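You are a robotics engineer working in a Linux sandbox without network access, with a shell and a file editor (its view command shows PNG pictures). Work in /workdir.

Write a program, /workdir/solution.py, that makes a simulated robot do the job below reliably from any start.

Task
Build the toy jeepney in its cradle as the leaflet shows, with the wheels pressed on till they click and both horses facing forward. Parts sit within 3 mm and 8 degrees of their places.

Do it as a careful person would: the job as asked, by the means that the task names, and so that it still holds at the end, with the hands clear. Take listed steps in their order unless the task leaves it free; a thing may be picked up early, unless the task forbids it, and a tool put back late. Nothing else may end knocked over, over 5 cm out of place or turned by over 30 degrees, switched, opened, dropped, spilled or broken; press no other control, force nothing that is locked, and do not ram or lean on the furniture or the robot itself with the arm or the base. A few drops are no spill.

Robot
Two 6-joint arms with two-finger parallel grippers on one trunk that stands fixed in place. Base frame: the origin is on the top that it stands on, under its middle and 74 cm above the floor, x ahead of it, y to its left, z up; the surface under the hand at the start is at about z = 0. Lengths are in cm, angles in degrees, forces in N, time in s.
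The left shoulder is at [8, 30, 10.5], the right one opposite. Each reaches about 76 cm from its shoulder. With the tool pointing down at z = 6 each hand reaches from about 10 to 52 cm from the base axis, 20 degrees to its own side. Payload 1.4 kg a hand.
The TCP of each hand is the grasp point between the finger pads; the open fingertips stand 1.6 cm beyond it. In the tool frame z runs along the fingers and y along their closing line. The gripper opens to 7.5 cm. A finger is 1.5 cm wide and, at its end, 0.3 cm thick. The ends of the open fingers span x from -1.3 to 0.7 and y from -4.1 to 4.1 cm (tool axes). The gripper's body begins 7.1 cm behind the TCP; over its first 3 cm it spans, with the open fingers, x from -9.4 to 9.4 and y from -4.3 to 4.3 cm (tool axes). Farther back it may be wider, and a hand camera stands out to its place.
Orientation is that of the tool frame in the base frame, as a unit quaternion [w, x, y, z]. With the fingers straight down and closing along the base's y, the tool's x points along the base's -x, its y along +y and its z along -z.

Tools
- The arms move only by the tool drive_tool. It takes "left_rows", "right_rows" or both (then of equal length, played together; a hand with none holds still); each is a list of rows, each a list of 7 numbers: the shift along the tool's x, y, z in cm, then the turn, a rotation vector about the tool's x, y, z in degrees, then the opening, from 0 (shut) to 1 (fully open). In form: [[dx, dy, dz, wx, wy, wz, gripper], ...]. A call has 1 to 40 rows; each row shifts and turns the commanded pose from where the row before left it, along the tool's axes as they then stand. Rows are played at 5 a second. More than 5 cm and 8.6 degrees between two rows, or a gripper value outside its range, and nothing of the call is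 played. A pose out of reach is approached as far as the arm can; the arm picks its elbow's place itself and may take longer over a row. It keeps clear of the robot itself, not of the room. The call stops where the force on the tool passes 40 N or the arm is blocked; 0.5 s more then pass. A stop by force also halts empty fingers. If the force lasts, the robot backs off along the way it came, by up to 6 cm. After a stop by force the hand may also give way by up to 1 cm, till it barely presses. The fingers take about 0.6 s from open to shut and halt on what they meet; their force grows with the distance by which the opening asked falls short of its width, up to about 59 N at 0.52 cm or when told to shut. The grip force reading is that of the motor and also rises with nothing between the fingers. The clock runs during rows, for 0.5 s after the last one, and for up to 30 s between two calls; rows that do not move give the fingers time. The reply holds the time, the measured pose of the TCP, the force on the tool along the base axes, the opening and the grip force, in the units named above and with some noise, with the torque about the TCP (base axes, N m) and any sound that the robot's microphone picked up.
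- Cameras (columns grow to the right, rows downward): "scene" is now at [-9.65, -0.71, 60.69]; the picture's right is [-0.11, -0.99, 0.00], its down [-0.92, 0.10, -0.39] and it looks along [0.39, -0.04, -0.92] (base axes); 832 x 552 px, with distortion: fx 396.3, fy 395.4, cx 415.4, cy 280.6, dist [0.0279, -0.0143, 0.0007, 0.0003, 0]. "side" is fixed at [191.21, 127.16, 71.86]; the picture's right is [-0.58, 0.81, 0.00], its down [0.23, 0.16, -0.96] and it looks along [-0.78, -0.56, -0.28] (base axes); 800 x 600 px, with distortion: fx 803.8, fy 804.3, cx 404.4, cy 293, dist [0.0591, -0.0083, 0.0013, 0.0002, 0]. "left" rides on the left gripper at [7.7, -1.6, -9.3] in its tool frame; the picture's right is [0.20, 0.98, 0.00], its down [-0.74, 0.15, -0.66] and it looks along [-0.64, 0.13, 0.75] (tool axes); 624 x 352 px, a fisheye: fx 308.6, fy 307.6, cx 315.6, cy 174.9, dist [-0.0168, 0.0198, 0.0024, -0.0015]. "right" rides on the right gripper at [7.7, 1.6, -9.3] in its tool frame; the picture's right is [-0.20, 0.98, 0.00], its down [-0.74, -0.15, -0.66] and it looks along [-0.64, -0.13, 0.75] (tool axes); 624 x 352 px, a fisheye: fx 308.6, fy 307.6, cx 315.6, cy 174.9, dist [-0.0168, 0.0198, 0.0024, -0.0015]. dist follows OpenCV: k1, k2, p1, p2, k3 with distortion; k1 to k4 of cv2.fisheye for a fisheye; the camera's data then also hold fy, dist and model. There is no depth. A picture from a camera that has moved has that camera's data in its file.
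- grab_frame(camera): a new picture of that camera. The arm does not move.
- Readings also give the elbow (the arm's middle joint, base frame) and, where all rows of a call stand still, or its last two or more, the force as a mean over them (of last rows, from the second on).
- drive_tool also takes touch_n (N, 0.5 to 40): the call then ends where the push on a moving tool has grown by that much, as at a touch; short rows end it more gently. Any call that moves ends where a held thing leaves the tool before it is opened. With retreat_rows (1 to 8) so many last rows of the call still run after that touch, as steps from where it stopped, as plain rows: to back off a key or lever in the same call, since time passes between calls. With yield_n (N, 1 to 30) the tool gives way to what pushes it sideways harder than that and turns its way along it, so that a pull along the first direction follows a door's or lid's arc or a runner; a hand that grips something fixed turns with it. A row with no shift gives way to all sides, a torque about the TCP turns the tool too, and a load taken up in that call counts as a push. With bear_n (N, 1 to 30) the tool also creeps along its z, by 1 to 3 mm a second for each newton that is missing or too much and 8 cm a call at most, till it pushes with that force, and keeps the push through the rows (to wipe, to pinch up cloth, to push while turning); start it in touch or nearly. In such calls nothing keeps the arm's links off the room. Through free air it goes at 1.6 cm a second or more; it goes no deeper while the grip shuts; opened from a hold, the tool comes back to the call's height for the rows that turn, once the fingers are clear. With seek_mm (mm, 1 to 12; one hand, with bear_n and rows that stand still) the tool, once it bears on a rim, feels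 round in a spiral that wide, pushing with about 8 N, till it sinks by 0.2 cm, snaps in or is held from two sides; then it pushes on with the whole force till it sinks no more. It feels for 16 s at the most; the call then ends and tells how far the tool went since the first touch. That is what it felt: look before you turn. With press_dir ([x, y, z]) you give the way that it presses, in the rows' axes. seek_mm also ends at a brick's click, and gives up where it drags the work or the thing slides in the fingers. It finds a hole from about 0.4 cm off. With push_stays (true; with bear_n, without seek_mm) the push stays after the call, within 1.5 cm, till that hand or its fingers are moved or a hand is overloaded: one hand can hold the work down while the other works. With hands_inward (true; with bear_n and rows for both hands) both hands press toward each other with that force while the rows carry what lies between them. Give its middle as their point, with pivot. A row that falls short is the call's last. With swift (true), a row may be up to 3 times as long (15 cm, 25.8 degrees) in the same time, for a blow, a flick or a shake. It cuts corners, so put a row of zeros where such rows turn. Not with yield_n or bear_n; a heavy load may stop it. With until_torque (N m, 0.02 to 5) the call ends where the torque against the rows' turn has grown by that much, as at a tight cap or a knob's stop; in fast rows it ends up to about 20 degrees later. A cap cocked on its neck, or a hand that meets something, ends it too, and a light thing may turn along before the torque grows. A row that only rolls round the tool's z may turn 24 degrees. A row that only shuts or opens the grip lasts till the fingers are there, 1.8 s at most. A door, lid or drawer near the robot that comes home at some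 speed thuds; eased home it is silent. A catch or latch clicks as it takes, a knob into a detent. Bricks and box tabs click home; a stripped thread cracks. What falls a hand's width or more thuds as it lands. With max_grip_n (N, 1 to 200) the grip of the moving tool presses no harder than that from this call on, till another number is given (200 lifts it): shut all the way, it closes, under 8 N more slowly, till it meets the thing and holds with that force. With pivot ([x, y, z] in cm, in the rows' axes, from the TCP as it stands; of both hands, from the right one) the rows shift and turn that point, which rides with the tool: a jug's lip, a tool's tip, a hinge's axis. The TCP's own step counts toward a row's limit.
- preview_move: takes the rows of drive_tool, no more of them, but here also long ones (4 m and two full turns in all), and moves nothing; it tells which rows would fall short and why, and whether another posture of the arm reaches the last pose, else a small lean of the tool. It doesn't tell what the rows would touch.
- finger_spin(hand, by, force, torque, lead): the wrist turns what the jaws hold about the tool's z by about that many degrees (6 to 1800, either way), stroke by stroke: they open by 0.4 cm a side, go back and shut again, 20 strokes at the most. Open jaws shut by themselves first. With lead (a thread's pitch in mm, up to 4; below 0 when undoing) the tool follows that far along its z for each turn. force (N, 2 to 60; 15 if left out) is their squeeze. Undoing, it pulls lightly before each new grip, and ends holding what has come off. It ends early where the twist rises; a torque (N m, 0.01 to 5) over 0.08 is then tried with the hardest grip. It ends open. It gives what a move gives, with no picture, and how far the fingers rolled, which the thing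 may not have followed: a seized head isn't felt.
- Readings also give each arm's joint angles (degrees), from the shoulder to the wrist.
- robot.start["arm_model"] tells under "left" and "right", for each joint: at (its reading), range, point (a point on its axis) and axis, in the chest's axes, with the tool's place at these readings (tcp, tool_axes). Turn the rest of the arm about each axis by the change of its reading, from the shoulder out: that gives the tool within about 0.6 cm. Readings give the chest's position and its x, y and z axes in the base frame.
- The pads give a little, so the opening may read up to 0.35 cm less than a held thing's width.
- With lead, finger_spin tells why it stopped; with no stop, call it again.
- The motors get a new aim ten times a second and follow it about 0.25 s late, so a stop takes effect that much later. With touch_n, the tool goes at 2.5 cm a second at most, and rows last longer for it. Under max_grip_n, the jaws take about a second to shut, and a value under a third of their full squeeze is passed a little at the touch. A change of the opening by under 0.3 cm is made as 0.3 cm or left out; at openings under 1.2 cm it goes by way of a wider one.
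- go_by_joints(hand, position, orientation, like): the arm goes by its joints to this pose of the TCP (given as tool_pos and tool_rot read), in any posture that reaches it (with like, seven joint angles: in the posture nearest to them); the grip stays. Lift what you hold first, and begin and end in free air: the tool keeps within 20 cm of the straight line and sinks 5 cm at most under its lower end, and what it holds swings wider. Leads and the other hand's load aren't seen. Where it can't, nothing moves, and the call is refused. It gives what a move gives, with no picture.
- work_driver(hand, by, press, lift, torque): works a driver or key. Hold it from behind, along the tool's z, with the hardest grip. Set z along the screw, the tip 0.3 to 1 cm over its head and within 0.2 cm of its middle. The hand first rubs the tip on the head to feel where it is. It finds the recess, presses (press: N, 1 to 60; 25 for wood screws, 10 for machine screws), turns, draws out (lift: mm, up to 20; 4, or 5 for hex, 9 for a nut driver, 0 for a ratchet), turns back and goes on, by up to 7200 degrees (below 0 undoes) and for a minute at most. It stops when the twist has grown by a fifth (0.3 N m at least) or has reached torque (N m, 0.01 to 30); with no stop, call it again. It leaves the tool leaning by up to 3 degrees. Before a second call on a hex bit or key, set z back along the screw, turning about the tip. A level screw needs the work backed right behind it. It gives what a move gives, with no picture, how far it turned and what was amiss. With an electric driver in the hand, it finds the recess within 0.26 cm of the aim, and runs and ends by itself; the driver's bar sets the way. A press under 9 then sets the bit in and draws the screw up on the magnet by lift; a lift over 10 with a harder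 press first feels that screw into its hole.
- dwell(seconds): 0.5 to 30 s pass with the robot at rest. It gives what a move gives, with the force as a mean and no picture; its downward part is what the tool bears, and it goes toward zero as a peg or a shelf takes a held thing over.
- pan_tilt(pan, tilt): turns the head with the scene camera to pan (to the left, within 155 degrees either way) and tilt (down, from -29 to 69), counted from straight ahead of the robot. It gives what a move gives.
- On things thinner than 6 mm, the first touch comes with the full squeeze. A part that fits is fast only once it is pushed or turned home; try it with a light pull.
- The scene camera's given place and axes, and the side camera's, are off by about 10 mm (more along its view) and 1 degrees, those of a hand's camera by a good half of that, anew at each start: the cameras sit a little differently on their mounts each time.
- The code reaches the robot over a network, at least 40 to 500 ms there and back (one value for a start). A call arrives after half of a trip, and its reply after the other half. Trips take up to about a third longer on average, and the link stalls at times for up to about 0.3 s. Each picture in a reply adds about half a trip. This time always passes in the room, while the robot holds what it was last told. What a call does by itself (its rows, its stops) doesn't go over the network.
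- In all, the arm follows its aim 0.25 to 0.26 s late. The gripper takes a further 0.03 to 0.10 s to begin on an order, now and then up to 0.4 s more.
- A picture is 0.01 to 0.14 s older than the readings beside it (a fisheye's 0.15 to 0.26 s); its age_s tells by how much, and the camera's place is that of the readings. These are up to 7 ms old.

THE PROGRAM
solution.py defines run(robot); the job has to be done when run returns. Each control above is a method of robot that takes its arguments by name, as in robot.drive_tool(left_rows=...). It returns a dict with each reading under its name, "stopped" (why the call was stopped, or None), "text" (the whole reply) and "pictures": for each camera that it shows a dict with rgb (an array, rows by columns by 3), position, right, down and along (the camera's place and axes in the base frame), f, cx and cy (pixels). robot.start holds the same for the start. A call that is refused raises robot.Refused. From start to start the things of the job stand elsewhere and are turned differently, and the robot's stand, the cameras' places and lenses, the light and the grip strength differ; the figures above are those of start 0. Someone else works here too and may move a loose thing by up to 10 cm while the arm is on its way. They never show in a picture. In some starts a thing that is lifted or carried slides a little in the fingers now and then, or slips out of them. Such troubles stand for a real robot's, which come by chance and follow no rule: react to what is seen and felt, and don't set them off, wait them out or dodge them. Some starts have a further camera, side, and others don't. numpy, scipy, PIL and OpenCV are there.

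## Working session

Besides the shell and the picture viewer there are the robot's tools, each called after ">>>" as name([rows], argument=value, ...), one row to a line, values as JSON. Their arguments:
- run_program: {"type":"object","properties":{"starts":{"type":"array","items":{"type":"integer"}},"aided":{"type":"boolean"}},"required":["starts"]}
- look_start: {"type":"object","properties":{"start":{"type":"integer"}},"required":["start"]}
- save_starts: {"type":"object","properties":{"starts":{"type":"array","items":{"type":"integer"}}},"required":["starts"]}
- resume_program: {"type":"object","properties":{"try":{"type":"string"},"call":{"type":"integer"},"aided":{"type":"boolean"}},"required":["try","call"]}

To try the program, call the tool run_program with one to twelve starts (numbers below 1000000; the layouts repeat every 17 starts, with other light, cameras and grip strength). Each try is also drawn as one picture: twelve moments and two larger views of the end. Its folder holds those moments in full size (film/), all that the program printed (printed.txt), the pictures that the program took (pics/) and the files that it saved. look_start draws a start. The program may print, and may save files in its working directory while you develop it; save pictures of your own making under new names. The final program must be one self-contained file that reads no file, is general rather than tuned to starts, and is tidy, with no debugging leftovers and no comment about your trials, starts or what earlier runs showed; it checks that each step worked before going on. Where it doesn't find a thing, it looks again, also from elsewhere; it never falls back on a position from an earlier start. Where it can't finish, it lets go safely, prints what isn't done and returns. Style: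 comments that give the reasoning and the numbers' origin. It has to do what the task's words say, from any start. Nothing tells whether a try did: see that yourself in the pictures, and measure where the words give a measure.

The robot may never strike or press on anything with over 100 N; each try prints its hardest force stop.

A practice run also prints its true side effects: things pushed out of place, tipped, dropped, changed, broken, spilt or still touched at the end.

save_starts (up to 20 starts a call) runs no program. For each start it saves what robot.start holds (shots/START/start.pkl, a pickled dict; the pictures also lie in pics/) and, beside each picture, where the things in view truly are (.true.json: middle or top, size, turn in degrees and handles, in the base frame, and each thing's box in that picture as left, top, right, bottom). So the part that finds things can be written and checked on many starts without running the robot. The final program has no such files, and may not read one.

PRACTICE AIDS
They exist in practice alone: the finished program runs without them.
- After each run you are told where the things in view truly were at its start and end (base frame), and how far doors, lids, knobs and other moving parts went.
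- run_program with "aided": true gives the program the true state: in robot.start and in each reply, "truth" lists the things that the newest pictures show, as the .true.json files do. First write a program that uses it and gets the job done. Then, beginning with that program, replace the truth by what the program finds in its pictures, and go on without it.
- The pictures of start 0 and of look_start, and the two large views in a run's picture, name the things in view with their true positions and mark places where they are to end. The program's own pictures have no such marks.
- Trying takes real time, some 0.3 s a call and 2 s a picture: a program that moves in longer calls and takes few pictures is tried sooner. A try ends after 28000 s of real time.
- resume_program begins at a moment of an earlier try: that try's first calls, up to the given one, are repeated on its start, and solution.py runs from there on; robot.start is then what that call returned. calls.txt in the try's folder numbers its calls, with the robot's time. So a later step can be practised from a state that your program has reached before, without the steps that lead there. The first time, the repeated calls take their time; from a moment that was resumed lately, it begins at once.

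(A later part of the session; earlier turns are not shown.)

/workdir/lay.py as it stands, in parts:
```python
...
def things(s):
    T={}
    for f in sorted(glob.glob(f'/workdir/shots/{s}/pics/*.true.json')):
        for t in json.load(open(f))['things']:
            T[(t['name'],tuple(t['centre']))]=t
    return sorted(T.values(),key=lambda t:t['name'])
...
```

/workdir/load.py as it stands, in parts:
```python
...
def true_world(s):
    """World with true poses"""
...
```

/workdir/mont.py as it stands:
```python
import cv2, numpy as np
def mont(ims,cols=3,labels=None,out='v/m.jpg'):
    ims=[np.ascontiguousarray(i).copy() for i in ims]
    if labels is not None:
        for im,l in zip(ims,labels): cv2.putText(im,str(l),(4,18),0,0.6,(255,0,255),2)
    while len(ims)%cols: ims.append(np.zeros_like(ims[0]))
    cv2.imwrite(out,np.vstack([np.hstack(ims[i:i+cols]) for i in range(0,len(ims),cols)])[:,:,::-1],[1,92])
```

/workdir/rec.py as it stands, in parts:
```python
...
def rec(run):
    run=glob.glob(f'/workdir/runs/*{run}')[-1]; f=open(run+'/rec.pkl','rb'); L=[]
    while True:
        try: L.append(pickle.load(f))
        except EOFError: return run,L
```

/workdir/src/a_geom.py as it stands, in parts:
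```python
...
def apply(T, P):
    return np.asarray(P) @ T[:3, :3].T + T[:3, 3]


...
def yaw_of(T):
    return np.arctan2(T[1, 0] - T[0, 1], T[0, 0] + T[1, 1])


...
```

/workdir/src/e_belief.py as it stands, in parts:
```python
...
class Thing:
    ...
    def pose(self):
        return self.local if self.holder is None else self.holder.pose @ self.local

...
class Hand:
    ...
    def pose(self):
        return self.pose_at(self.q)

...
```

View /workdir/runs/011_start2/film.png

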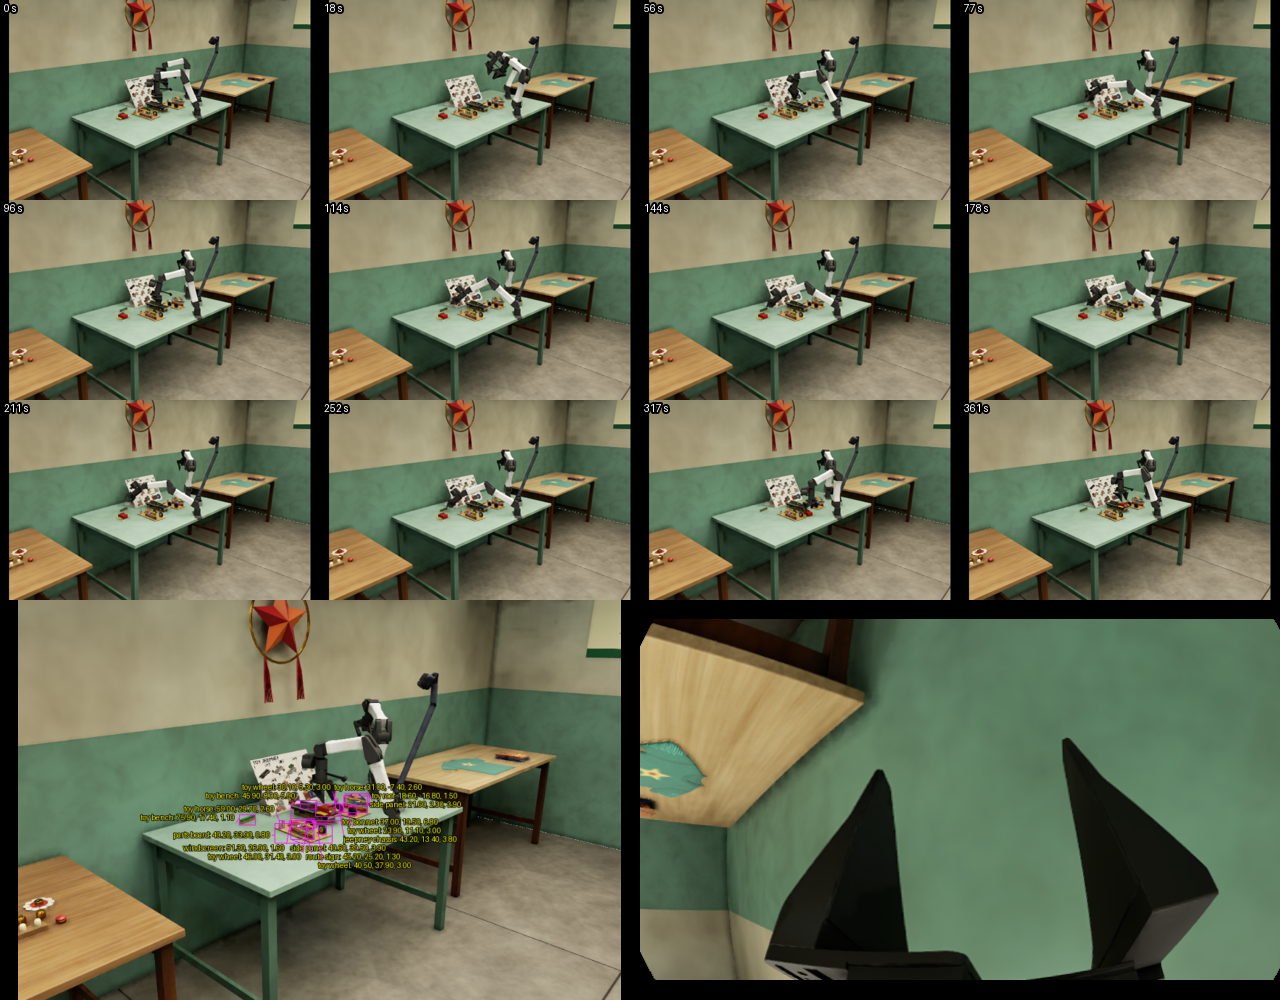

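```bash
cd /workdir; cut -c1-200 runs/011_start2/log.txt | grep -v "  fit " | sed -n 140,260p; cat ov.py; cat rec.py; cat load.py; cat lay.py
```

```text
 131  231.5  12.0m l rows 3  lag -0.22 -0.26 -0.20 | 0.2 -0.0 0.5 F 8 -2 0 w 0.0  
 132  231.5  12.0m   look hand 0.71/2.9/436, bench 0.67/1.0/271 || true 20.3 26.0 1.1 yaw -81 err -0.02 0.13 -0.07
 133  233.4  12.1m l rows 3  lag -0.21 0.17 0.04 | -0.0 -0.2 0.5 F -1 -0 2 w 0.0  
 134  233.4  12.1m   look hand 0.72/2.9/435, bench 0.64/1.5/238 || true 20.3 26.0 1.1 yaw -81 err -0.04 0.14 -0.08
 135  235.1  12.2m l rows 2  lag -0.24 0.05 -0.03 | -0.2 -0.2 0.3 F -1 -0 0 w 0.0  
 136  239.4  12.4m l rows 18  lag -0.20 -0.24 -0.30 | -0.2 -0.0 -0.1 F 1 1 -3 w 0.0  
 137  241.1  12.4m l rows 4  lag -0.20 -0.14 -0.17 | -0.1 -0.1 -0.2 F 9 -2 2 w 7.5  
 138  241.1  12.5m   look hand 0.83/1.4/878, left board 0.41/0.5/166 
 138  241.1  12.6m    drag 72.36 14.29 3.37 -4.34 -2.48 0.00 -4.47 0.93 3.37 -0.54 2.65 -1.24
 139  246.6  12.8m l rows 4  lag -0.22 -0.04 0.04 | 0.1 -0.2 0.5 F 1 -1 1 w 3.99  
 140  246.6  12.8m   look bench 0.89/0.2/393, hand 0.82/1.4/638, bench 0.87/0.7/274 || true 20.3 26.0 1.1 yaw -81 err -0.04 0.14 -0.07
 141  248.6  12.9m l rows 3  lag -0.26 -0.10 -0.12 | 0.1 -0.2 0.3 F -3 -1 0 w 0.0  
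 142  248.6  12.9m   look hand 0.73/2.9/438, bench 0.75/1.1/287 || true 20.3 26.0 1.1 yaw -81 err -0.02 0.13 -0.07
 143  250.4  13.0m l rows 3  lag -0.32 0.15 0.01 | -0.2 -0.0 0.6 F 1 -0 3 w 0.0  
 144  250.4  13.0m   look hand 0.65/2.8/412, bench 0.67/1.8/220 || true 20.3 26.0 1.1 yaw -81 err -0.04 0.13 -0.07
 145  252.1  13.1m l rows 2  lag -0.30 0.09 -0.06 | -0.3 0.0 0.4 F 3 -1 1 w 0.0  
 146  256.5  13.3m l rows 18  lag -0.10 -0.26 -0.40 | -0.0 0.1 -0.0 F 0 -1 -2 w 0.0  
Traceback (most recent call last):
  File "/workdir/devrun.py", line 69, in main
    try: B.mount(part,seat)
         ~~~~~~~^^^^^^^^^^^
  File "/workdir/src/l_builder.py", line 236, in mount
    raise Setback(reason)
load.Setback: it took too many moves

CHECKPOINT 7 call 146
 147  258.2  13.4m l rows 4  lag -0.22 0.14 -0.08 | -0.6 0.0 -0.3 F -10 3 -2 w 7.48  
 148  258.2  13.5m   look hand 0.83/1.4/891, left board! 0.35/0.5/177 
 148  258.2  13.5m MOVE bonnet left cost 16.8 grip 2.75 0.00 2.80 | 163.1 0.0 -76.1 skew -16 0 10 to table
 149  267.2  13.8m l rows 20  lag -0.28 0.55 -0.39 | 0.0 -0.2 0.7 F 8 2 1 w 6.68  
 150  267.2  13.9m   look hand 0.87/1.4/875, bonnet 0.67/1.7/411, left board 0.79/1.0/55 || true 5.4 39.3 2.0 yaw 181 err 0.29 -0.01 -0.03
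 151  269.3  13.9m l rows 3  lag 0.04 0.29 -0.20 | 0.4 0.1 0.7 F 2 0 2 w 6.68  
 152  269.3  14.0m   look hand 0.87/1.4/877, bonnet 0.70/1.1/446, left board 0.64/1.6/103 || true 5.4 39.3 2.0 yaw 181 err 0.23 -0.03 -0.03
 153  271.5  14.1m l rows 4  lag 0.08 0.29 -0.15 | 0.2 0.4 0.4 F -9 -2 -1 w 6.68  
 154  271.5  14.1m   look hand 0.87/1.4/871, bonnet 0.64/3.3/432 || true 5.4 39.3 2.0 yaw 181 err 0.28 -0.05 -0.04
 155  273.9  14.2m l rows 5  lag 0.90 -0.18 -0.03 | 0.5 2.1 -0.6 F -7 -2 4 w 6.68  
 156  275.8  14.3m l rows 6  lag -0.17 0.48 -0.40 | -0.0 0.1 0.5 F 5 2 -1 w 6.68  
 156  275.8  14.3m    SETBACK something is in the way of the bonnet
 156  275.8  14.4m MOVE bonnet left cost 16.8 grip 2.75 0.00 2.80 | 163.1 0.0 -76.1 skew -16 0 10 to table
 157  280.3  14.5m l rows 3  lag -0.08 0.21 -0.25 | 0.3 0.0 0.2 F -4 -2 -2 w 6.68  
 158  280.3  14.6m   look hand 0.87/1.3/869, bonnet 0.68/2.3/425, left board 0.84/1.0/44 || true 5.2 39.2 2.0 yaw 187 err 0.39 -0.01 -0.03
 159  282.4  14.7m l rows 3  lag -0.31 0.46 -0.32 | -0.5 -0.1 -0.0 F 9 3 -1 w 6.68  
 160  282.4  14.7m   look hand 0.87/1.3/870, bonnet 0.68/2.6/450, left board 0.60/0.7/110 || true 5.2 39.2 2.0 yaw 187 err 0.38 -0.05 0.00
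 161  284.2  14.8m l rows 2  lag -0.23 0.52 -0.37 | -0.5 0.0 0.1 F 11 3 -0 w 6.68  
 162  285.8  14.9m l rows 4  lag 0.21 0.20 -0.19 | 0.1 0.7 -0.2 F -9 -1 -1 w 6.68  
 163  285.8  14.9m   look hand 0.88/1.3/875, bonnet 0.66/1.8/511 || true 5.2 39.2 2.0 yaw 187 err 0.38 -0.06 -0.02
 164  287.5  15.0m l rows 2  lag 0.23 0.22 -0.13 | 0.3 0.5 -0.2 F 0 -0 1 w 6.68  
 165  289.2  15.1m l rows 5  lag 0.58 -0.11 -0.06 | 0.6 1.3 -0.2 F -3 -1 2 w 6.68  
 166  291.0  15.3m l rows 2  lag 1.00 -0.21 -0.09 | 0.9 2.3 -0.3 F 8 2 6 w 5.63  
 166  291.0  15.3m   gripped 5.63 of 5.46 off -0.79 0.38 -0.09 | -0.6 -1.9 0.0
 167  292.1  15.4m l rows 2  lag 0.33 0.03 -0.16 | 0.3 0.9 -0.1 F 11 2 4 w 5.63  
 168  293.9  15.5m l rows 5  lag -0.48 0.63 -0.37 | -0.5 -0.2 0.4 F 1 1 -2 w 5.63  
 169  293.9  15.6m   look hand 0.84/1.1/761, bonnet 0.45/2.5/548 || true 6.9 39.7 3.1 yaw 194 err 0.08 -0.17 0.11
 170  299.0  16.0m l rows 15  lag -0.43 0.26 -0.39 | -0.3 -0.7 0.3 F 0 -2 1 w 5.63  
 171  299.0  16.1m   look hand 0.78/1.1/732, bonnet 0.67/0.4/530, chassis 0.51/0.9/98, left board 0.87/1.5/430 || true -19.4 5.6 4.1 yaw 165 err -0.17 -0.03 -0.04
 172  302.0  16.3m l rows 4  lag -0.36 0.25 -0.30 | -0.1 -0.7 0.0 F -0 -1 1 w 5.63  
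 173  303.5  16.4m l rows 4  lag -0.28 0.23 -0.34 | -0.1 -0.1 -0.3 F -0 -0 4 w 5.61  
 174  306.5  16.6m l rows 8  lag -0.07 0.15 -0.44 | 0.1 0.5 0.0 F -2 -3 -0 w 6.4  
 175  306.5  16.6m   look hand 0.83/1.4/833, bonnet 0.67/0.5/423, chassis 0.48/1.1/241 || true -19.4 5.6 2.0 yaw 165 err 0.01 -0.05 -0.00
 175  306.5  16.6m   LEFT bonnet -0.14 -0.04 0.02 | 0.0 0.3 0.5
 175  306.5  16.6m MOVE bonnet left cost 0.3 grip -0.10 0.00 3.10 | 0.0 180.0 0.0 skew 0 0 0 to chassis
 176  314.4  16.9m l rows 28  lag -0.17 -0.10 -0.43 | -0.1 -0.3 -0.1 F 4 2 1 w 6.72  
 177  314.4  17.0m   look hand 0.88/1.1/769, bonnet 0.72/1.1/829, left board 0.86/1.1/332 || true -19.4 5.6 2.0 yaw 165 err 0.07 -0.03 -0.01
 178  316.6  17.1m l rows 3  lag -0.10 -0.14 -0.29 | -0.1 -0.4 0.2 F -1 0 1 w 6.72  
 179  316.6  17.2m   look hand 0.87/1.1/794, bonnet 0.60/1.0/1028, left board 0.84/0.8/377 || true -19.4 5.6 2.0 yaw 165 err 0.08 -0.03 -0.01
 180  318.8  17.3m l rows 4  lag -0.20 -0.09 -0.19 | -0.2 -0.6 0.0 F -1 1 2 w 6.72  
 181  318.8  17.3m   look hand 0.86/1.1/810, bonnet 0.59/0.8/1094, chassis 0.50/1.4/117, left board 0.83/0.4/374 || true -19.4 5.6 2.0 yaw 165 err 0.11 -0.03 -0.03
 182  321.4  17.5m l rows 5  lag -0.28 -0.12 -0.25 | -0.1 -0.5 -0.1 F 0 0 1 w 6.72  
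 183  322.7  17.5m l rows 2  lag -0.31 -0.15 -0.26 | -0.2 -0.3 -0.1 F 0 1 1 w 5.54  
 183  322.7  17.5m   gripped 5.54 of 5.46 off 0.10 0.06 0.09 | -0.1 -0.2 0.2
 184  324.2  17.6m l rows 4  lag -0.25 -0.14 -0.45 | 0.1 -0.3 -0.1 F 1 0 -3 w 5.54  
 185  324.2  17.7m   look hand 0.85/1.2/623, bonnet 0.51/0.3/1230, chassis! 0.19/3.6/204, left board 0.72/1.0/412 || true -19.5 5.5 3.3 yaw 165 err 0.12 -0.04 -0.04
 186  332.7  18.3m l rows 30  lag 0.22 0.12 -0.26 | 0.3 0.6 0.3 F -4 2 -4 w 5.54  
 187  332.7  18.4m   look hand 0.71/1.2/632, bonnet 0.64/0.3/1150, chassis 0.53/2.1/553, sign 0.79/0.7/140 || true -8.3 -0.1 9.1 yaw 1 err -0.22 0.04 -0.00
 188  335.9  18.6m l rows 4  lag 0.20 0.20 -0.30 | 0.0 0.5 0.4 F -0 -0 1 w 5.54  
 189  335.9  18.6m   look hand 0.71/1.2/634, bonnet 0.65/0.3/1166, chassis 0.53/1.5/556, sign 0.77/0.9/159 || true -8.6 -0.1 7.9 yaw 0 err -0.21 -0.01 -0.00
 190  338.2  18.8m l rows 2  lag 0.16 0.25 -0.31 | -0.4 0.5 0.3 F -3 2 -2 w 5.54  
 190  338.2  18.8m   hover -0.04 -0.07 1.09 | -0.4 0.0 -0.1 in hand -0.21 0.00 3.00 | 0.1 179.5 -0.1
 191  339.9  18.9m l rows 5  lag 0.20 0.17 -0.01 | -0.5 0.4 0.1 F -0 -1 7 w 5.54  
 191  339.9  18.9m   seated 0.03 0.06 0.65 | -0.2 0.1 -0.1 in hand -0.21 0.00 3.00 | 0.1 179.5 -0.1
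 192  341.1  19.0m l rows 2  lag 0.23 0.20 -0.25 | -0.5 0.5 0.1 F -1 0 -0 w 5.54  
 193  342.2  19.0m l rows 2  lag 0.22 0.19 -0.46 | -0.3 0.5 -0.2 F 4 -2 0 w 5.54  
 194  342.2  19.1m   look hand 0.72/1.1/646, bonnet 0.66/0.2/1161, chassis 0.51/1.4/481, left board 0.77/1.3/558, sign 0.79/1.0/151 || true -8.6 0.0 7.7 yaw 0 err -0.32 0.02 0.01
 195  344.7  19.2m l rows 2  lag 0.26 0.14 -0.35 | 0.1 0.5 -0.2 F -4 2 -2 w 5.54  
 196  345.8  19.2m l rows 2  lag 0.26 0.06 -0.27 | 0.1 0.6 -0.1 F -3 1 -0 w 5.54  
 197  346.9  19.3m l rows 2  lag 0.25 0.03 -0.24 | 0.1 0.6 0.0 F 0 -0 1 w 5.54  
 197  346.9  19.3m   hover -0.01 0.03 1.13 | -0.0 -0.0 0.1 in hand -0.22 0.00 3.00 | 0.1 179.5 -0.1
 198  348.7  19.3m l rows 5  lag 0.20 0.08 0.07 | 0.1 0.7 -0.1 F 4 -1 10 w 5.54  
 198  348.7  19.3m   seated -0.05 -0.06 0.65 | 0.0 -0.1 -0.1 in hand -0.22 0.00 3.00 | 0.1 179.5 -0.1
 199  349.8  19.4m l rows 2  lag 0.21 0.08 -0.29 | 0.0 0.6 -0.1 F -4 1 -2 w 5.54  
 200  350.9  19.4m l rows 2  lag 0.23 0.10 -0.47 | -0.0 0.5 0.0 F -2 -0 -3 w 5.54  
 201  350.9  19.5m   look hand 0.72/1.1/634, bonnet 0.65/0.1/1169, chassis 0.51/1.4/534, left board 0.77/0.7/548, sign 0.78/0.5/152 || true -8.6 0.0 7.8 yaw 0 err -0.25 -0.00 -0.02
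 202  353.5  19.6m l rows 2  lag 0.22 0.09 -0.51 | -0.1 0.3 0.0 F 0 -0 -3 w 5.54  
 202  353.5  19.6m   hover -0.16 -0.02 1.06 | -0.0 0.2 0.0 in hand -0.22 0.00 3.00 | 0.1 179.4 -0.1
 203  355.3  19.6m l rows 5  lag 0.21 0.04 -0.37 | 0.0 0.1 0.2 F 4 -2 -0 w 5.54  
 203  355.3  19.6m   seated -0.17 0.02 0.49 | 0.1 0.1 0.1 in hand -0.22 0.00 3.00 | 0.1 179.4 -0.1
 204  356.8  19.7m l rows 4  lag 0.22 0.03 -0.30 | 0.3 0.3 0.2 F 3 -2 2 w 5.54  
 204  356.8  19.7m   seated -0.13 0.01 0.02 | 0.2 -0.2 0.0 in hand -0.22 0.00 3.00 | 0.1 179.4 -0.1
 205  356.8  19.8m   look hand 0.70/1.1/623, bonnet 0.64/0.2/1174, chassis 0.64/0.9/452, left board 0.77/0.7/554, sign 0.71/0.3/164 || true -8.7 -0.1 6.8 yaw 0 err -0.26 0.06 -0.00
 206  360.6  19.9m l rows 8  lag 0.18 0.05 -0.38 | 0.3 0.3 0.2 F -2 0 -2 w 6.34  
 207  360.6  20.0m   look hand 0.80/1.1/851, chassis 0.54/0.3/666, bonnet 0.73/1.1/979, sign 0.83/0.4/172 || true -8.7 -0.1 6.8 yaw 0 err -0.23 0.05 -0.01
 207  360.6  20.0m   LEFT bonnet -0.08 -0.01 -0.00 | 0.1 -0.3 0.0
END real 1197.6966495513916 cpu 91.661174313
# overlays of looks: ov.py run n1 n2 ... [x=scale] [c=x,y,w,h] [raw] [cols=3]
from load import *
a=sys.argv[2:]; o=dict(x.split('=') for x in a if '=' in x); run=glob.glob(f'/workdir/runs/*{sys.argv[1]}')[-1]; ims=[]; ns=[x for x in a if x.isdigit()]
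sc=float(o.get('x',1)); crop=eval(o['c']) if 'c' in o else None
for n in ns:
    im,lens,scene=pickle.load(open(f'{run}/o{int(n):04d}.pkl','rb')); lens.image=im
    ims.append(draw(None,Shot(None,None,None,lens),sc,crop,float(o.get('g',.75)),[] if 'raw' in a else [(Shape(s),T) for s,T in scene]))
mont(ims,int(o.get('cols',3)),ns)
import pickle,glob
def rec(run):
    run=glob.glob(f'/workdir/runs/*{run}')[-1]; f=open(run+'/rec.pkl','rb'); L=[]
    while True:
        try: L.append(pickle.load(f))
        except EOFError: return run,L
import glob,pickle,time,os,sys
TR={'print':False,'log':[]}
def trace(what,*a):
    if 'hook' in TR: TR['hook'](what,*a)
for f in sorted(glob.glob('/workdir/src/*.py')): exec(compile(open(f).read(),f,'exec'))
np.set_printoptions(precision=2,suppress=True,linewidth=170)
from mont import mont
def draw(world,shot,scale=1,crop=None,gam=.8,scene=None):
    if scene is None:
        shot.hand.stand_at(shot.q,shot.width); scene=world.scene(shot.hand)
    im=cv2.resize((255*np.clip(shot.view.image/255.,0,1)**gam).astype(np.uint8),None,fx=scale,fy=scale,interpolation=cv2.INTER_CUBIC)
    for j in range(len(scene)):
        e=Edges(shot.view,[scene[j]]+scene[:j]+scene[j+1:],3/scale,2000)
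        q=np.rint((e.pixels+.5)*scale-.5).astype(int); im[q[:,1],q[:,0]]=(255,0,255)
    if crop: x,y,w,h=[int(c*scale) for c in crop]; im=im[y:y+h,x:x+w]
    return im
NAMES={'jeepney chassis':'chassis','jeepney leaflet':'leaflet','toy roof':'roof','toy bonnet':'bonnet','toy bench':'bench','route sign':'sign','parts board':'board','toy wheel':'wheel','side panel':'panel','toy horse':'horse','windscreen':'windscreen'}
def survey(s):
    start=pickle.load(open(f'/workdir/shots/{s%17}/start.pkl','rb'))
    _,L=pickle.load(open(sorted(glob.glob(f'/workdir/runs/00[678]_start{s}/log.pkl'))[-1],'rb'))
    tr={}
    for h,r,g in L:
        for t in g['truth']: tr[NAMES.get(t['name']),tuple(t['centre'])]=t
    W=World(start); shots=[]
    for h,r,g in L:
        H=W.hands[h]; shots.append(Shot(H,H.links.inverse(quaternion_pose(r,h))[0][0],r[h+'_width'],View(g['pictures'][h])))
    return W,shots,tr
def true_world(s):
    """World with true poses"""
    import lay
    start=pickle.load(open(f'/workdir/shots/{s}/start.pkl','rb')); tr={}
    for t in lay.things(s): tr[NAMES.get(t['name']),tuple(t['centre'])]=t
    for f in glob.glob(f'/workdir/runs/00[467]_start{s}/log.pkl'):
        L=pickle.load(open(f,'rb'))
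        for x in (L[1] if isinstance(L,tuple) else L):
            for t in x[-1].get('truth',[]): tr[NAMES.get(t['name']),tuple(t['centre'])]=t
    W=World(start); z=spread(.01,.01)
    for h,H in W.hands.items(): H.stand_at(np.radians([0,-20,90,80,0,0]),7.5)
    g=lambda k:[t for (kk,_),t in tr.items() if kk==k]
    t=g('chassis')[0]; C=flat(*t['centre'][:2],t['yaw']*DEG); W.add('chassis').put(None,C,z)
    for t in g('panel'):
        side=1 if apply(inv(C),t['centre'])[1]>0 else -1
        b=W.add('left board' if side>0 else 'right board'); b.put(None,flat(*t['centre'][:2],t['yaw']*DEG)@shift(4,-4*side,0),z)
        for k,T,_ in board_slots(side)[:5 if side>0 else 4]: W.add(k).put(b,T,z)
    for t in g('leaflet')[:1]: W.add('leaflet').put(None,flat(*t['centre'][:2],(t['yaw']+90)*DEG),z)
    if not g('leaflet'): W.add('leaflet').put(None,C@shift(28,-2,0),z)
    for k in ('bench','bonnet','roof','sign'):
        for t in g(k): W.add(k).put(None,flat(*t['centre'][:2],t['yaw']*DEG,.8*(k=='sign' and s==5)),z)
    return W
import json,glob,sys
def things(s):
    T={}
    for f in sorted(glob.glob(f'/workdir/shots/{s}/pics/*.true.json')):
        for t in json.load(open(f))['things']:
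            T[(t['name'],tuple(t['centre']))]=t
    return sorted(T.values(),key=lambda t:t['name'])
if __name__=='__main__':
  names={}
  for s in range(17):
    print(s,' | '.join(f"{t['name'].replace('toy ','')[:7]} {t['centre'][0]:.0f},{t['centre'][1]:.0f},{t['yaw']:.0f}" for t in things(s) if t['name'] not in('toy wheel','toy horse','side panel')))
    for t in things(s): names.setdefault(t['name'],set()).add((tuple(t['size']),tuple(t['foot_top_z']),tuple(t.keys())[6:]))
  for k,v in names.items(): print(k,v)
```

```bash
cd /workdir; cat > tr.py <<'E'
# truth changes over a run: tr.py RUN [min move]
import sys,numpy as np
from rec import rec
run,L=rec(sys.argv[1]); th=float(sys.argv[2]) if len(sys.argv)>2 else .5; flt=sys.argv[3:]
last={}
for n,(k,a,r) in enumerate(L):
    for t in r.get('truth',[]):
        if flt and not any(x in t['name'] for x in flt): continue
        c=np.array(t['centre']); key=t['name']; P=last.setdefault(key,[])
        d=[np.linalg.norm(c-p[0])+abs((t['yaw']-p[1]+180)%360-180)/15 for p in P]
        if not d or min(d)>th: P.append((c,t['yaw'])); print(n,key,c,t['yaw'],t['size'],t['foot_top_z'])
E
python tr.py 011_start2 .4 board windscreen panel horse wheel sign; python - <<'E'
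from rec import rec
run,L=rec('011_start2'); print(L[43][2]['truth'][0]); print(L[43][2].keys())
E
python ov.py 011_start2 41 43 45 47 51 53 x=0.8
```

```text
0 side panel [54.2 37.   3.9] -44.0 [15.0, 0.7, 6.2] [0.8, 7.0]
0 toy horse [64.5 28.2  2.6] 46.0 [3.0, 0.8, 3.6] [0.8, 4.4]
0 side panel [21.6  2.3  3.9] -43.0 [15.0, 0.7, 6.2] [0.8, 7.0]
0 toy horse [31.  -7.4  2.6] -133.0 [3.0, 0.8, 3.6] [0.8, 4.4]
0 windscreen [59.2 22.6  3.9] -44.0 [0.7, 6.1, 6.2] [0.8, 7.0]
0 route sign [45.2 25.2  1.3] 67.0 [0.7, 5.2, 2.6] [0.0, 2.6]
0 toy wheel [45.6 34.1  3. ] -43.0 [4.4, 4.4, 1.4] [0.6, 5.4]
0 toy wheel [51.8 28.3  3. ] -43.0 [4.4, 4.4, 1.4] [0.6, 5.4]
0 toy wheel [23.9 11.1  3. ] 137.0 [4.4, 4.4, 1.4] [0.6, 5.4]
0 toy wheel [30.1  5.3  3. ] 137.0 [4.4, 4.4, 1.4] [0.6, 5.4]
0 parts board [54.4 31.3  0.8] -134.0 [13.0, 25.0, 1.5] [0.0, 1.5]
3 parts board [27.3  2.5  0.8] -133.0 [13.0, 25.0, 1.5] [0.0, 1.5]
50 side panel [49.6 39.5  3.9] -49.0 [15.0, 0.7, 6.2] [0.8, 7.0]
50 toy horse [59.  29.7  2.6] 41.0 [3.0, 0.8, 3.6] [0.8, 4.4]
50 windscreen [51.3 26.9  1.6] 131.0 [0.7, 6.1, 6.2] [0.8, 2.3]
50 toy wheel [40.5 37.9  3. ] 131.0 [4.4, 4.4, 1.4] [0.6, 5.4]
50 toy wheel [46.  31.4  3. ] 131.0 [4.4, 4.4, 1.4] [0.6, 5.4]
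50 parts board [49.2 33.9  0.8] -139.0 [13.0, 25.0, 1.5] [0.0, 1.5]
{'name': 'side panel', 'centre': [54.2, 37.0, 3.9], 'size': [15.0, 0.7, 6.2], 'yaw': -44.0, 'tilt': 0, 'foot_top_z': [0.8, 7.0]}
dict_keys(['stopped', 'text', 'taken', 'truth', 'pictures'])
```

View /workdir/v/m.jpg

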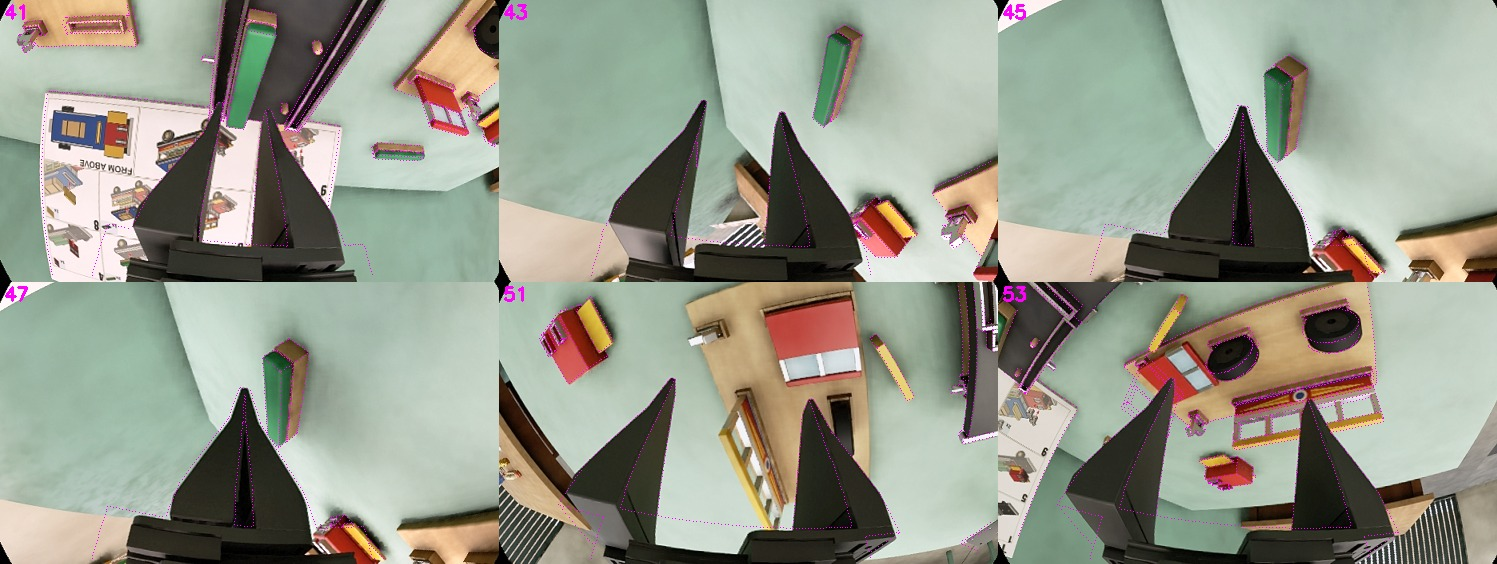

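```bash
cd /workdir; python - <<'E'
from load import *
from rec import rec
run,L=rec('011_start2')
for n in (47,48,49,50,51):
    k,a,r=L[n]; print(n,k,[(t['name'][:8],t['centre']) for t in r.get('truth',[]) if t['name'] in('windscreen','parts board')], r.get('left_tool_pos'),r.get('left_joint angles'))
print(np.array(L[50][1]['left_rows']))
print(L[50][2]['text'])
E
cat runs/011_start2/printed.txt | cut -c1-300; ls runs/011_start2 | head -20
```

```text
47 grab_frame [('windscre', [59.2, 22.6, 3.9]), ('parts bo', [54.4, 31.3, 0.8])] None None
48 drive_tool [('windscre', [59.2, 22.6, 3.9]), ('parts bo', [54.4, 31.3, 0.8])] [73.03, 14.92, 4.35] [8.8, 61.4, 0.0, 50.3, 12.3, 86.7, 56.5]
49 drive_tool [('windscre', [59.2, 22.6, 3.9]), ('parts bo', [54.4, 31.3, 0.8])] [68.62, 12.42, 6.32] [12.3, 48.8, 0.0, 69.3, 5.9, 89.7, 58.6]
50 drive_tool [('windscre', [51.3, 26.9, 1.6]), ('parts bo', [49.2, 33.9, 0.8])] [53.99, 29.6, 9.35] [-4.9, 30.7, 0.0, 75.1, 58.0, 89.7, 95.4]
51 grab_frame [('windscre', [51.3, 26.9, 1.6]), ('parts bo', [49.2, 33.9, 0.8])] None None
[[-0.84  1.39 -0.84 -3.68  0.56 -3.88  1.  ]
 [-1.03  1.25 -1.   -3.57  0.52 -4.13  1.  ]
 [-1.09  1.29 -1.07 -3.71  0.39 -4.36  1.  ]
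 [-1.17  1.36 -1.16 -3.91  0.25 -4.68  1.  ]
 [-1.28  1.47 -1.27 -4.18  0.08 -5.11  1.  ]
 [-1.41  1.6  -1.38 -4.48 -0.11 -5.6   1.  ]
 [-1.46  1.63 -1.39 -4.49 -0.31 -5.73  1.  ]
 [-1.51  1.64 -1.37 -4.42 -0.5  -5.77  1.  ]
 [-1.56  1.66 -1.33 -4.35 -0.68 -5.81  1.  ]
 [-1.62  1.67 -1.28 -4.29 -0.84 -5.83  1.  ]
 [ 0.    0.    0.    0.    0.    0.    1.  ]]
clock: 90.9
left_tool_pos: [53.99, 29.6, 9.35]
left_tool_rot: [-0.097, 0.76, -0.635, 0.102]
left_ft_force: [5.0, 0.4, -0.2]
left_torque: [-0.01, -0.04, -0.02]
left_width: 7.5
left_grip_force: 0.0
left_joint angles: [-4.9, 30.7, 0.0, 75.1, 58.0, 89.7, 95.4]
left_elbow: [21.4, 31.31, 33.22]
right_tool_pos: [11.84, -52.14, 27.57]
right_tool_rot: [0.224, 0.584, 0.761, -0.174]
right_ft_force: [0.1, 0.6, 0.2]
right_torque: [0.03, -0.03, -0.08]
right_width: 7.5
right_grip_force: 0.0
right_joint angles: [-75.1, -19.7, 0.0, 87.6, 79.2, 90.2, -0.1]
right_elbow: [4.19, -23.31, 35.38]
left joints allow a turn about the tool's z of: [220.0, -20.0]
chest position: [0.0, -0.02, 10.51]
chest axes: [[1.0, 0.0, 0.0], [0.0, 1.0, 0.0], [0.0, 0.0, 1.0]]
5 bench Setback('it took too many moves')
calls.txt
ck_4.pkl
ck_5.pkl
ck_7.pkl
film
film.png
log.txt
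o0021.pkl
o0023.pkl
o0025.pkl
o0029.pkl
o0031.pkl
o0033.pkl
o0039.pkl
o0041.pkl
o0043.pkl
o0045.pkl
o0047.pkl
o0051.pkl
o0053.pkl
```

```bash
cd /workdir; export OMP_NUM_THREADS=1 OPENBLAS_NUM_THREADS=1; cat > far.py <<'E'
from load import *
for s in range(17):
    W=true_world(s); foot=W.hands['left'].links.foot; C=W.things[0].pose; o=[]
    for t in W.things:
        if t.holder is None and t.kind in('bench','bonnet','roof','sign'):
            d=t.pose[:3,3]-foot; r=np.hypot(*d[:2]); b=np.arctan2(d[1],d[0]); rel=(yaw_of(t.pose)-b)/DEG
            c=apply(inv(C),t.pose[:3,3])
            o.append(f"{t.kind[:3]} ({c[0]:.0f},{c[1]:.0f})"+(f" **r{r:.1f} rel {(rel+180)%360-180:.0f}**" if r>64 else ''))
    f=apply(inv(C),foot); f2=apply(inv(C),W.hands['right'].links.foot)
    print(s,f"L({f[0]:.0f},{f[1]:.0f}) R({f2[0]:.0f},{f2[1]:.0f})",' '.join(o))
E
python far.py
```

```text
0 L(-38,5) R(4,-37) ben (12,31) ben (5,37) bon (-23,38) roo (-10,-45) sig (2,8)
1 L(-25,-5) R(-25,-65) ben (-18,33) ben (-8,39) bon (7,45) roo (13,-40) sig (6,-9)
2 L(-38,-15) R(4,-57) ben (11,9) ben (20,26) **r71.1 rel -117** bon (5,39) **r69.2 rel 130** roo (4,-39) sig (-7,10)
3 L(-38,-20) R(4,-62) ben (15,32) **r73.4 rel -63** ben (1,45) **r75.3 rel 151** bon (-30,25) roo (10,-39) sig (-18,-1)
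4 L(-33,-20) R(9,-62) ben (6,11) ben (-2,35) bon (-20,38) roo (1,-39) sig (7,-8)
5 L(-33,-20) R(9,-62) ben (-33,24) ben (2,34) bon (-2,49) **r75.6 rel 123** roo (0,-45) sig (-8,-23)
6 L(-33,-10) R(9,-52) ben (15,34) **r64.8 rel 11** ben (-12,39) bon (-28,25) roo (-5,-41) sig (17,12)
7 L(-30,5) R(-30,-55) ben (6,13) ben (16,34) bon (-27,34) roo (7,-46) sig (2,-9)
8 L(-38,-15) R(4,-57) ben (4,32) ben (-6,43) **r66.4 rel -14** bon (-22,35) roo (11,-42) sig (-4,-37)
9 L(-33,-20) R(9,-62) ben (-8,33) ben (7,9) bon (9,38) **r71.0 rel 20** roo (9,-42) sig (-6,-33)
10 L(-25,-5) R(-25,-65) ben (7,32) ben (9,41) bon (-10,38) roo (-10,-40) sig (6,-8)
11 L(-33,-15) R(9,-57) ben (-2,34) ben (-8,48) **r67.3 rel 44** bon (-22,45) roo (10,-40) sig (13,-17)
12 L(-20,-5) R(-20,-65) ben (-16,34) ben (-5,41) bon (2,29) roo (-11,-38) sig (4,-30)
13 L(-33,-20) R(9,-62) ben (10,22) ben (-0,44) **r71.3 rel -66** bon (-9,35) roo (9,-40) sig (-15,-10)
14 L(-38,5) R(4,-37) ben (-16,34) ben (19,46) **r69.8 rel 56** bon (-9,46) roo (-12,-42) sig (-23,-11)
15 L(-28,-14) R(14,-57) ben (8,38) ben (-26,16) bon (-14,43) roo (9,-39) sig (-19,-1)
16 L(-38,-15) R(4,-57) ben (-8,33) ben (14,39) **r74.7 rel 2** bon (-9,45) **r66.3 rel 18** roo (12,-39) sig (16,9)
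```

```bash
cd /workdir
grep -v "  fit " runs/011_start16/log.txt | grep -v " rows " | cut -c1-190 | sed -n 1,75p
```

```text
  21   38.3   2.1m   look hand 0.73/2.2/982, hand 0.70/0.3/774, hand 0.74/0.3/929, hand 0.67/0.2/781, chassis 0.68/0.4/755, chassis 0.61/1.9/440, chassis 0.61/1.2/230, chassis 0.70/1.3/181, 
  23   46.0   2.5m   look roof 0.75/0.8/1278, hand 0.60/0.3/878, right board 0.82/2.0/96 
CHECKPOINT 4 call 23
  23   46.0   2.5m MOVE bench left cost 6.8 grip -0.25 0.00 2.52 | 0.0 170.0 0.0 skew 16 0 0 to chassis
  25   53.2   2.8m   look hand 0.92/0.3/681, bench 0.61/1.8/512, left board 0.72/1.3/242, bonnet 0.52/0.9/669 || true -7.6 33.3 1.1 yaw 158 err -0.03 0.18 -0.06
  27   55.3   3.0m   look hand 0.87/0.3/678, bench 0.59/3.2/446, left board 0.73/2.3/398, bonnet 0.51/1.6/686 || true -7.6 33.3 1.1 yaw 158 err -0.05 0.16 -0.06
  29   58.7   3.1m   gripped 1.55 of 1.5 off -0.07 -0.02 0.20 | -0.0 -0.0 -0.4
  31   60.1   3.3m   look hand 0.79/0.2/622, bench 0.54/1.6/389, left board 0.75/0.9/393, bonnet 0.53/1.4/740 || true -7.4 33.6 2.9 yaw 155 err -0.07 0.15 -0.06
  31   60.1   3.3m    SETBACK the bench sits in the fingers otherwise than planned
  31   60.1   3.6m MOVE bench left cost 6.7 grip -0.20 0.00 2.04 | -0.1 168.6 0.5 skew 0 0 0 to table
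  34   86.5   5.2m   look hand 0.83/0.6/558, bench 0.64/1.1/378, right board 0.73/1.9/341, roof 0.53/2.5/150 || true -2.1 -36.5 3.3 yaw -135 err -0.22 -0.02 0.08
  39   93.1   5.6m   look hand 0.95/0.4/589, bench 0.70/0.8/331, right board 0.79/1.1/332, roof 0.43/2.6/256 || true -1.7 -36.6 1.1 yaw 225 err -0.26 -0.05 -0.03
  39   93.1   5.6m   LEFT bench -0.08 0.08 -0.03 | -0.3 0.3 -0.3
  39   93.1   5.7m MOVE bench left cost 1.4 grip 0.25 -0.00 2.52 | -179.3 0.0 15.7 skew 0 0 0 to chassis
  41  100.9   6.0m   look hand 0.82/0.4/735, bench 0.72/1.7/258, chassis 0.40/1.4/384 || true -1.7 -36.6 1.1 yaw 225 err -0.13 0.03 0.12
  43  102.9   6.1m   look hand 0.86/0.4/640, bench 0.66/1.5/383, chassis 0.45/0.7/335, right board 0.70/1.9/667 || true -1.7 -36.6 1.1 yaw 225 err -0.09 0.02 0.11
  45  105.1   6.2m   look hand 0.87/0.4/655, bench 0.85/1.1/356, chassis 0.46/0.9/282, right board 0.69/1.5/623 || true -1.7 -36.6 1.1 yaw 225 err -0.06 0.02 0.12
  48  109.7   6.4m   gripped 1.52 of 1.5 off -0.05 -0.09 0.07 | 0.3 0.2 -0.1
  50  111.3   6.5m   look hand 0.70/0.5/618, bench 0.77/0.9/376, chassis 0.46/0.4/280, right board 0.63/1.2/622 || true -1.7 -36.6 2.5 yaw 225 err 0.01 -0.04 0.10
  52  116.0   6.8m   look hand 0.61/0.5/632, bench 0.64/0.6/370, chassis 0.49/2.3/669 || true 5.4 -1.8 8.5 yaw 181 err -0.03 0.07 -0.04
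  54  118.3   7.0m   look hand 0.62/0.7/608, bench 0.69/0.4/370, chassis 0.50/2.4/708, left board 0.87/1.9/471, sign 0.70/1.0/117 || true 5.4 -2.1 7.0 yaw 180 err -0.07 0.03 -0.08
  57  122.3   7.2m   hover 0.04 0.01 1.10 | 0.1 0.1 -0.2 in hand 0.20 -0.01 2.39 | -178.8 -0.1 15.7
  58  123.9   7.3m   seated -0.09 0.03 0.44 | 0.1 0.2 -0.2 in hand 0.20 -0.01 2.39 | -178.8 -0.1 15.7
  59  125.3   7.4m   seated -0.08 0.02 0.14 | -0.2 0.7 0.1 in hand 0.20 -0.01 2.39 | -178.8 -0.1 15.7
  60  125.3   7.4m   look hand 0.62/0.6/595, bench 0.66/0.3/369, chassis 0.52/0.4/686, left board 0.90/0.5/467, sign 0.83/0.4/113 || true 5.8 -2.0 6.0 yaw 180 err -0.09 0.03 -0.02
  62  128.7   7.6m   look hand 0.69/0.5/654, chassis 0.52/0.8/683, bench 0.77/1.2/306 || true 5.7 -1.9 5.9 yaw 180 err -0.02 0.02 -0.06
  62  128.7   7.6m   LEFT bench -0.05 -0.05 0.00 | 0.5 -0.3 0.0
CHECKPOINT 5 call 62
  62  128.7   7.8m    drag 77.14 30.47 3.28 -10.37 3.67 0.00 -3.15 -0.01 3.27 -1.61 1.69 -0.88
  64  143.8   8.4m   look hand 0.72/0.6/790, bench 0.45/2.6/522, left board 0.55/3.1/250 || true 14.2 38.8 1.1 yaw 48 err -0.05 0.03 -0.15
  66  145.8   8.5m   look hand 0.50/2.7/465, bench 0.48/1.7/680 || true 14.2 38.8 1.1 yaw 48 err -0.01 0.05 -0.16
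  68  147.7   8.6m   look hand 0.67/3.7/466, bench! 0.32/3.4/673 || true 14.2 38.8 1.1 yaw 48 err -0.01 0.05 -0.16
  68  147.7   8.6m    SETBACK the bench is not where it was
  70  150.5   8.7m   look hand 0.63/0.7/923, left board 0.36/1.4/409 
  72  154.4   8.9m   look hand 0.74/0.7/912, left board 0.71/1.4/464 
  74  158.6   9.1m   look bench 0.80/0.1/101, hand 0.77/0.8/872, chassis 0.70/0.5/110, left board 0.79/0.9/314 
  74  158.6   9.5m MOVE bench left cost 18.0 grip 4.95 -0.00 2.15 | -163.1 0.0 76.1 skew 8 0 -35 to chassis
  76  183.0  10.3m   look hand 0.74/0.4/785, bench 0.61/0.6/275 || true 13.9 38.4 1.1 yaw 50 err 0.02 0.08 -0.15
  78  184.7  10.4m   look hand 0.84/0.5/661, bench 0.51/2.0/256, bonnet 0.55/0.8/174 || true 13.9 38.4 1.1 yaw 50 err 0.06 0.09 -0.16
  80  186.9  10.6m   look hand 0.86/0.4/669, bench! 0.29/2.3/296, bonnet 0.57/1.5/294 || true 13.9 38.4 1.1 yaw 50 err 0.06 0.09 -0.16
  80  186.9  10.6m    SETBACK the bench is not where it was
  82  191.0  10.7m   look hand 0.63/0.8/933, left board! 0.30/1.6/442 
  84  194.9  11.0m   look hand 0.75/0.7/915, left board 0.71/1.5/430 
  86  199.0  11.2m   look bench 0.74/0.1/110, hand 0.78/0.7/880, chassis 0.70/0.6/102, left board 0.78/0.9/325 
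  86  199.0  11.5m MOVE bench left cost 18.1 grip -4.95 0.00 2.15 | 0.0 130.0 0.0 skew 8 0 -35 to chassis
  88  224.2  12.4m   look hand 0.75/0.7/765, bench 0.58/1.9/271 || true 13.9 38.4 1.1 yaw 50 err 0.02 0.13 -0.14
  90  225.7  12.6m   look hand 0.83/0.8/671, bench 0.45/1.3/260, bonnet 0.48/0.5/244 || true 13.9 38.4 1.1 yaw 50 err 0.04 0.14 -0.14
  92  227.9  12.7m   look hand 0.83/0.8/671, bench! 0.32/4.0/294, bonnet 0.56/1.8/341 || true 13.9 38.4 1.1 yaw 50 err 0.03 0.14 -0.14
  92  227.9  12.7m    SETBACK the bench is not where it was
  94  231.9  12.9m   look hand 0.63/0.6/914, left board! 0.31/1.8/432 
  96  235.7  13.1m   look hand 0.74/0.5/910, left board 0.70/2.0/410 
  98  239.9  13.3m   look bench 0.78/0.3/99, hand 0.78/0.6/879, chassis 0.73/1.0/87, left board 0.82/0.8/321 
  98  239.9  13.8m MOVE bench left cost 18.2 grip -4.95 0.00 2.15 | 0.0 130.0 0.0 skew 8 0 -35 to chassis
 100  267.3  15.0m   look hand 0.74/0.4/784, bench 0.59/1.0/275 || true 13.9 38.4 1.1 yaw 50 err 0.06 0.07 -0.15
 102  268.9  15.2m   look hand 0.85/0.5/673, bench 0.50/1.7/262, bonnet 0.46/0.3/261 || true 13.9 38.4 1.1 yaw 50 err 0.05 0.08 -0.15
 104  271.1  15.3m   look hand 0.85/0.4/681, bench! 0.30/1.9/296, bonnet 0.57/1.4/332 || true 13.9 38.4 1.1 yaw 50 err 0.05 0.08 -0.15
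 104  271.1  15.3m    SETBACK the bench is not where it was
 106  275.1  15.6m   look hand 0.63/0.6/923, left board 0.38/1.8/442 
 108  279.0  15.8m   look hand 0.73/0.4/911, left board 0.70/1.3/431 
 110  282.9  16.0m   look bench 0.73/0.3/101, hand 0.78/0.7/861, chassis 0.72/0.3/97, left board 0.79/0.5/318 
 110  282.9  16.4m MOVE bench left cost 18.1 grip -4.95 0.00 2.15 | 0.0 130.0 0.0 skew 8 0 -35 to chassis
 112  307.4  17.5m   look hand 0.75/0.2/768, bench 0.62/1.1/271 || true 13.9 38.4 1.1 yaw 50 err 0.00 0.08 -0.14
 114  308.9  17.6m   look hand 0.84/0.2/672, bench 0.48/1.3/267, bonnet 0.50/0.9/281 || true 13.9 38.4 1.1 yaw 50 err 0.03 0.09 -0.15
 116  311.0  17.7m   look hand 0.86/0.2/672, bench! 0.28/1.9/300, bonnet 0.59/1.3/295 || true 13.9 38.4 1.1 yaw 50 err 0.03 0.09 -0.15
 116  311.0  17.7m    SETBACK the bench is not where it was
 118  315.1  17.9m   look hand 0.62/0.6/917, left board! 0.30/1.8/436 
 120  318.7  18.1m   look hand 0.74/0.4/910, left board 0.70/1.5/417 
 122  322.6  18.3m   look bench 0.83/0.3/104, hand 0.78/0.6/886, chassis 0.78/0.4/64, left board 0.78/0.5/316 
 122  322.6  18.6m MOVE bench left cost 18.1 grip -4.95 0.00 2.15 | 0.0 130.0 0.0 skew 8 0 -35 to chassis
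 124  342.0  19.0m   look hand 0.75/0.4/774, bench 0.59/0.8/280 || true 13.9 38.4 1.1 yaw 50 err 0.01 0.09 -0.14
 126  343.5  19.1m   look hand 0.85/0.4/671, bench 0.54/1.4/255, bonnet 0.47/1.1/212 || true 13.9 38.4 1.1 yaw 50 err 0.03 0.10 -0.15
 128  345.5  19.2m   look hand 0.85/0.4/668, bench! 0.28/3.8/279, bonnet 0.60/2.3/309 || true 13.9 38.4 1.1 yaw 50 err 0.03 0.10 -0.14
 128  345.5  19.2m    SETBACK the bench is not where it was
 130  349.5  19.3m   look hand 0.63/0.5/922, left board! 0.33/1.9/440 
 132  353.2  19.5m   look hand 0.73/0.4/910, left board 0.71/1.4/412 
```

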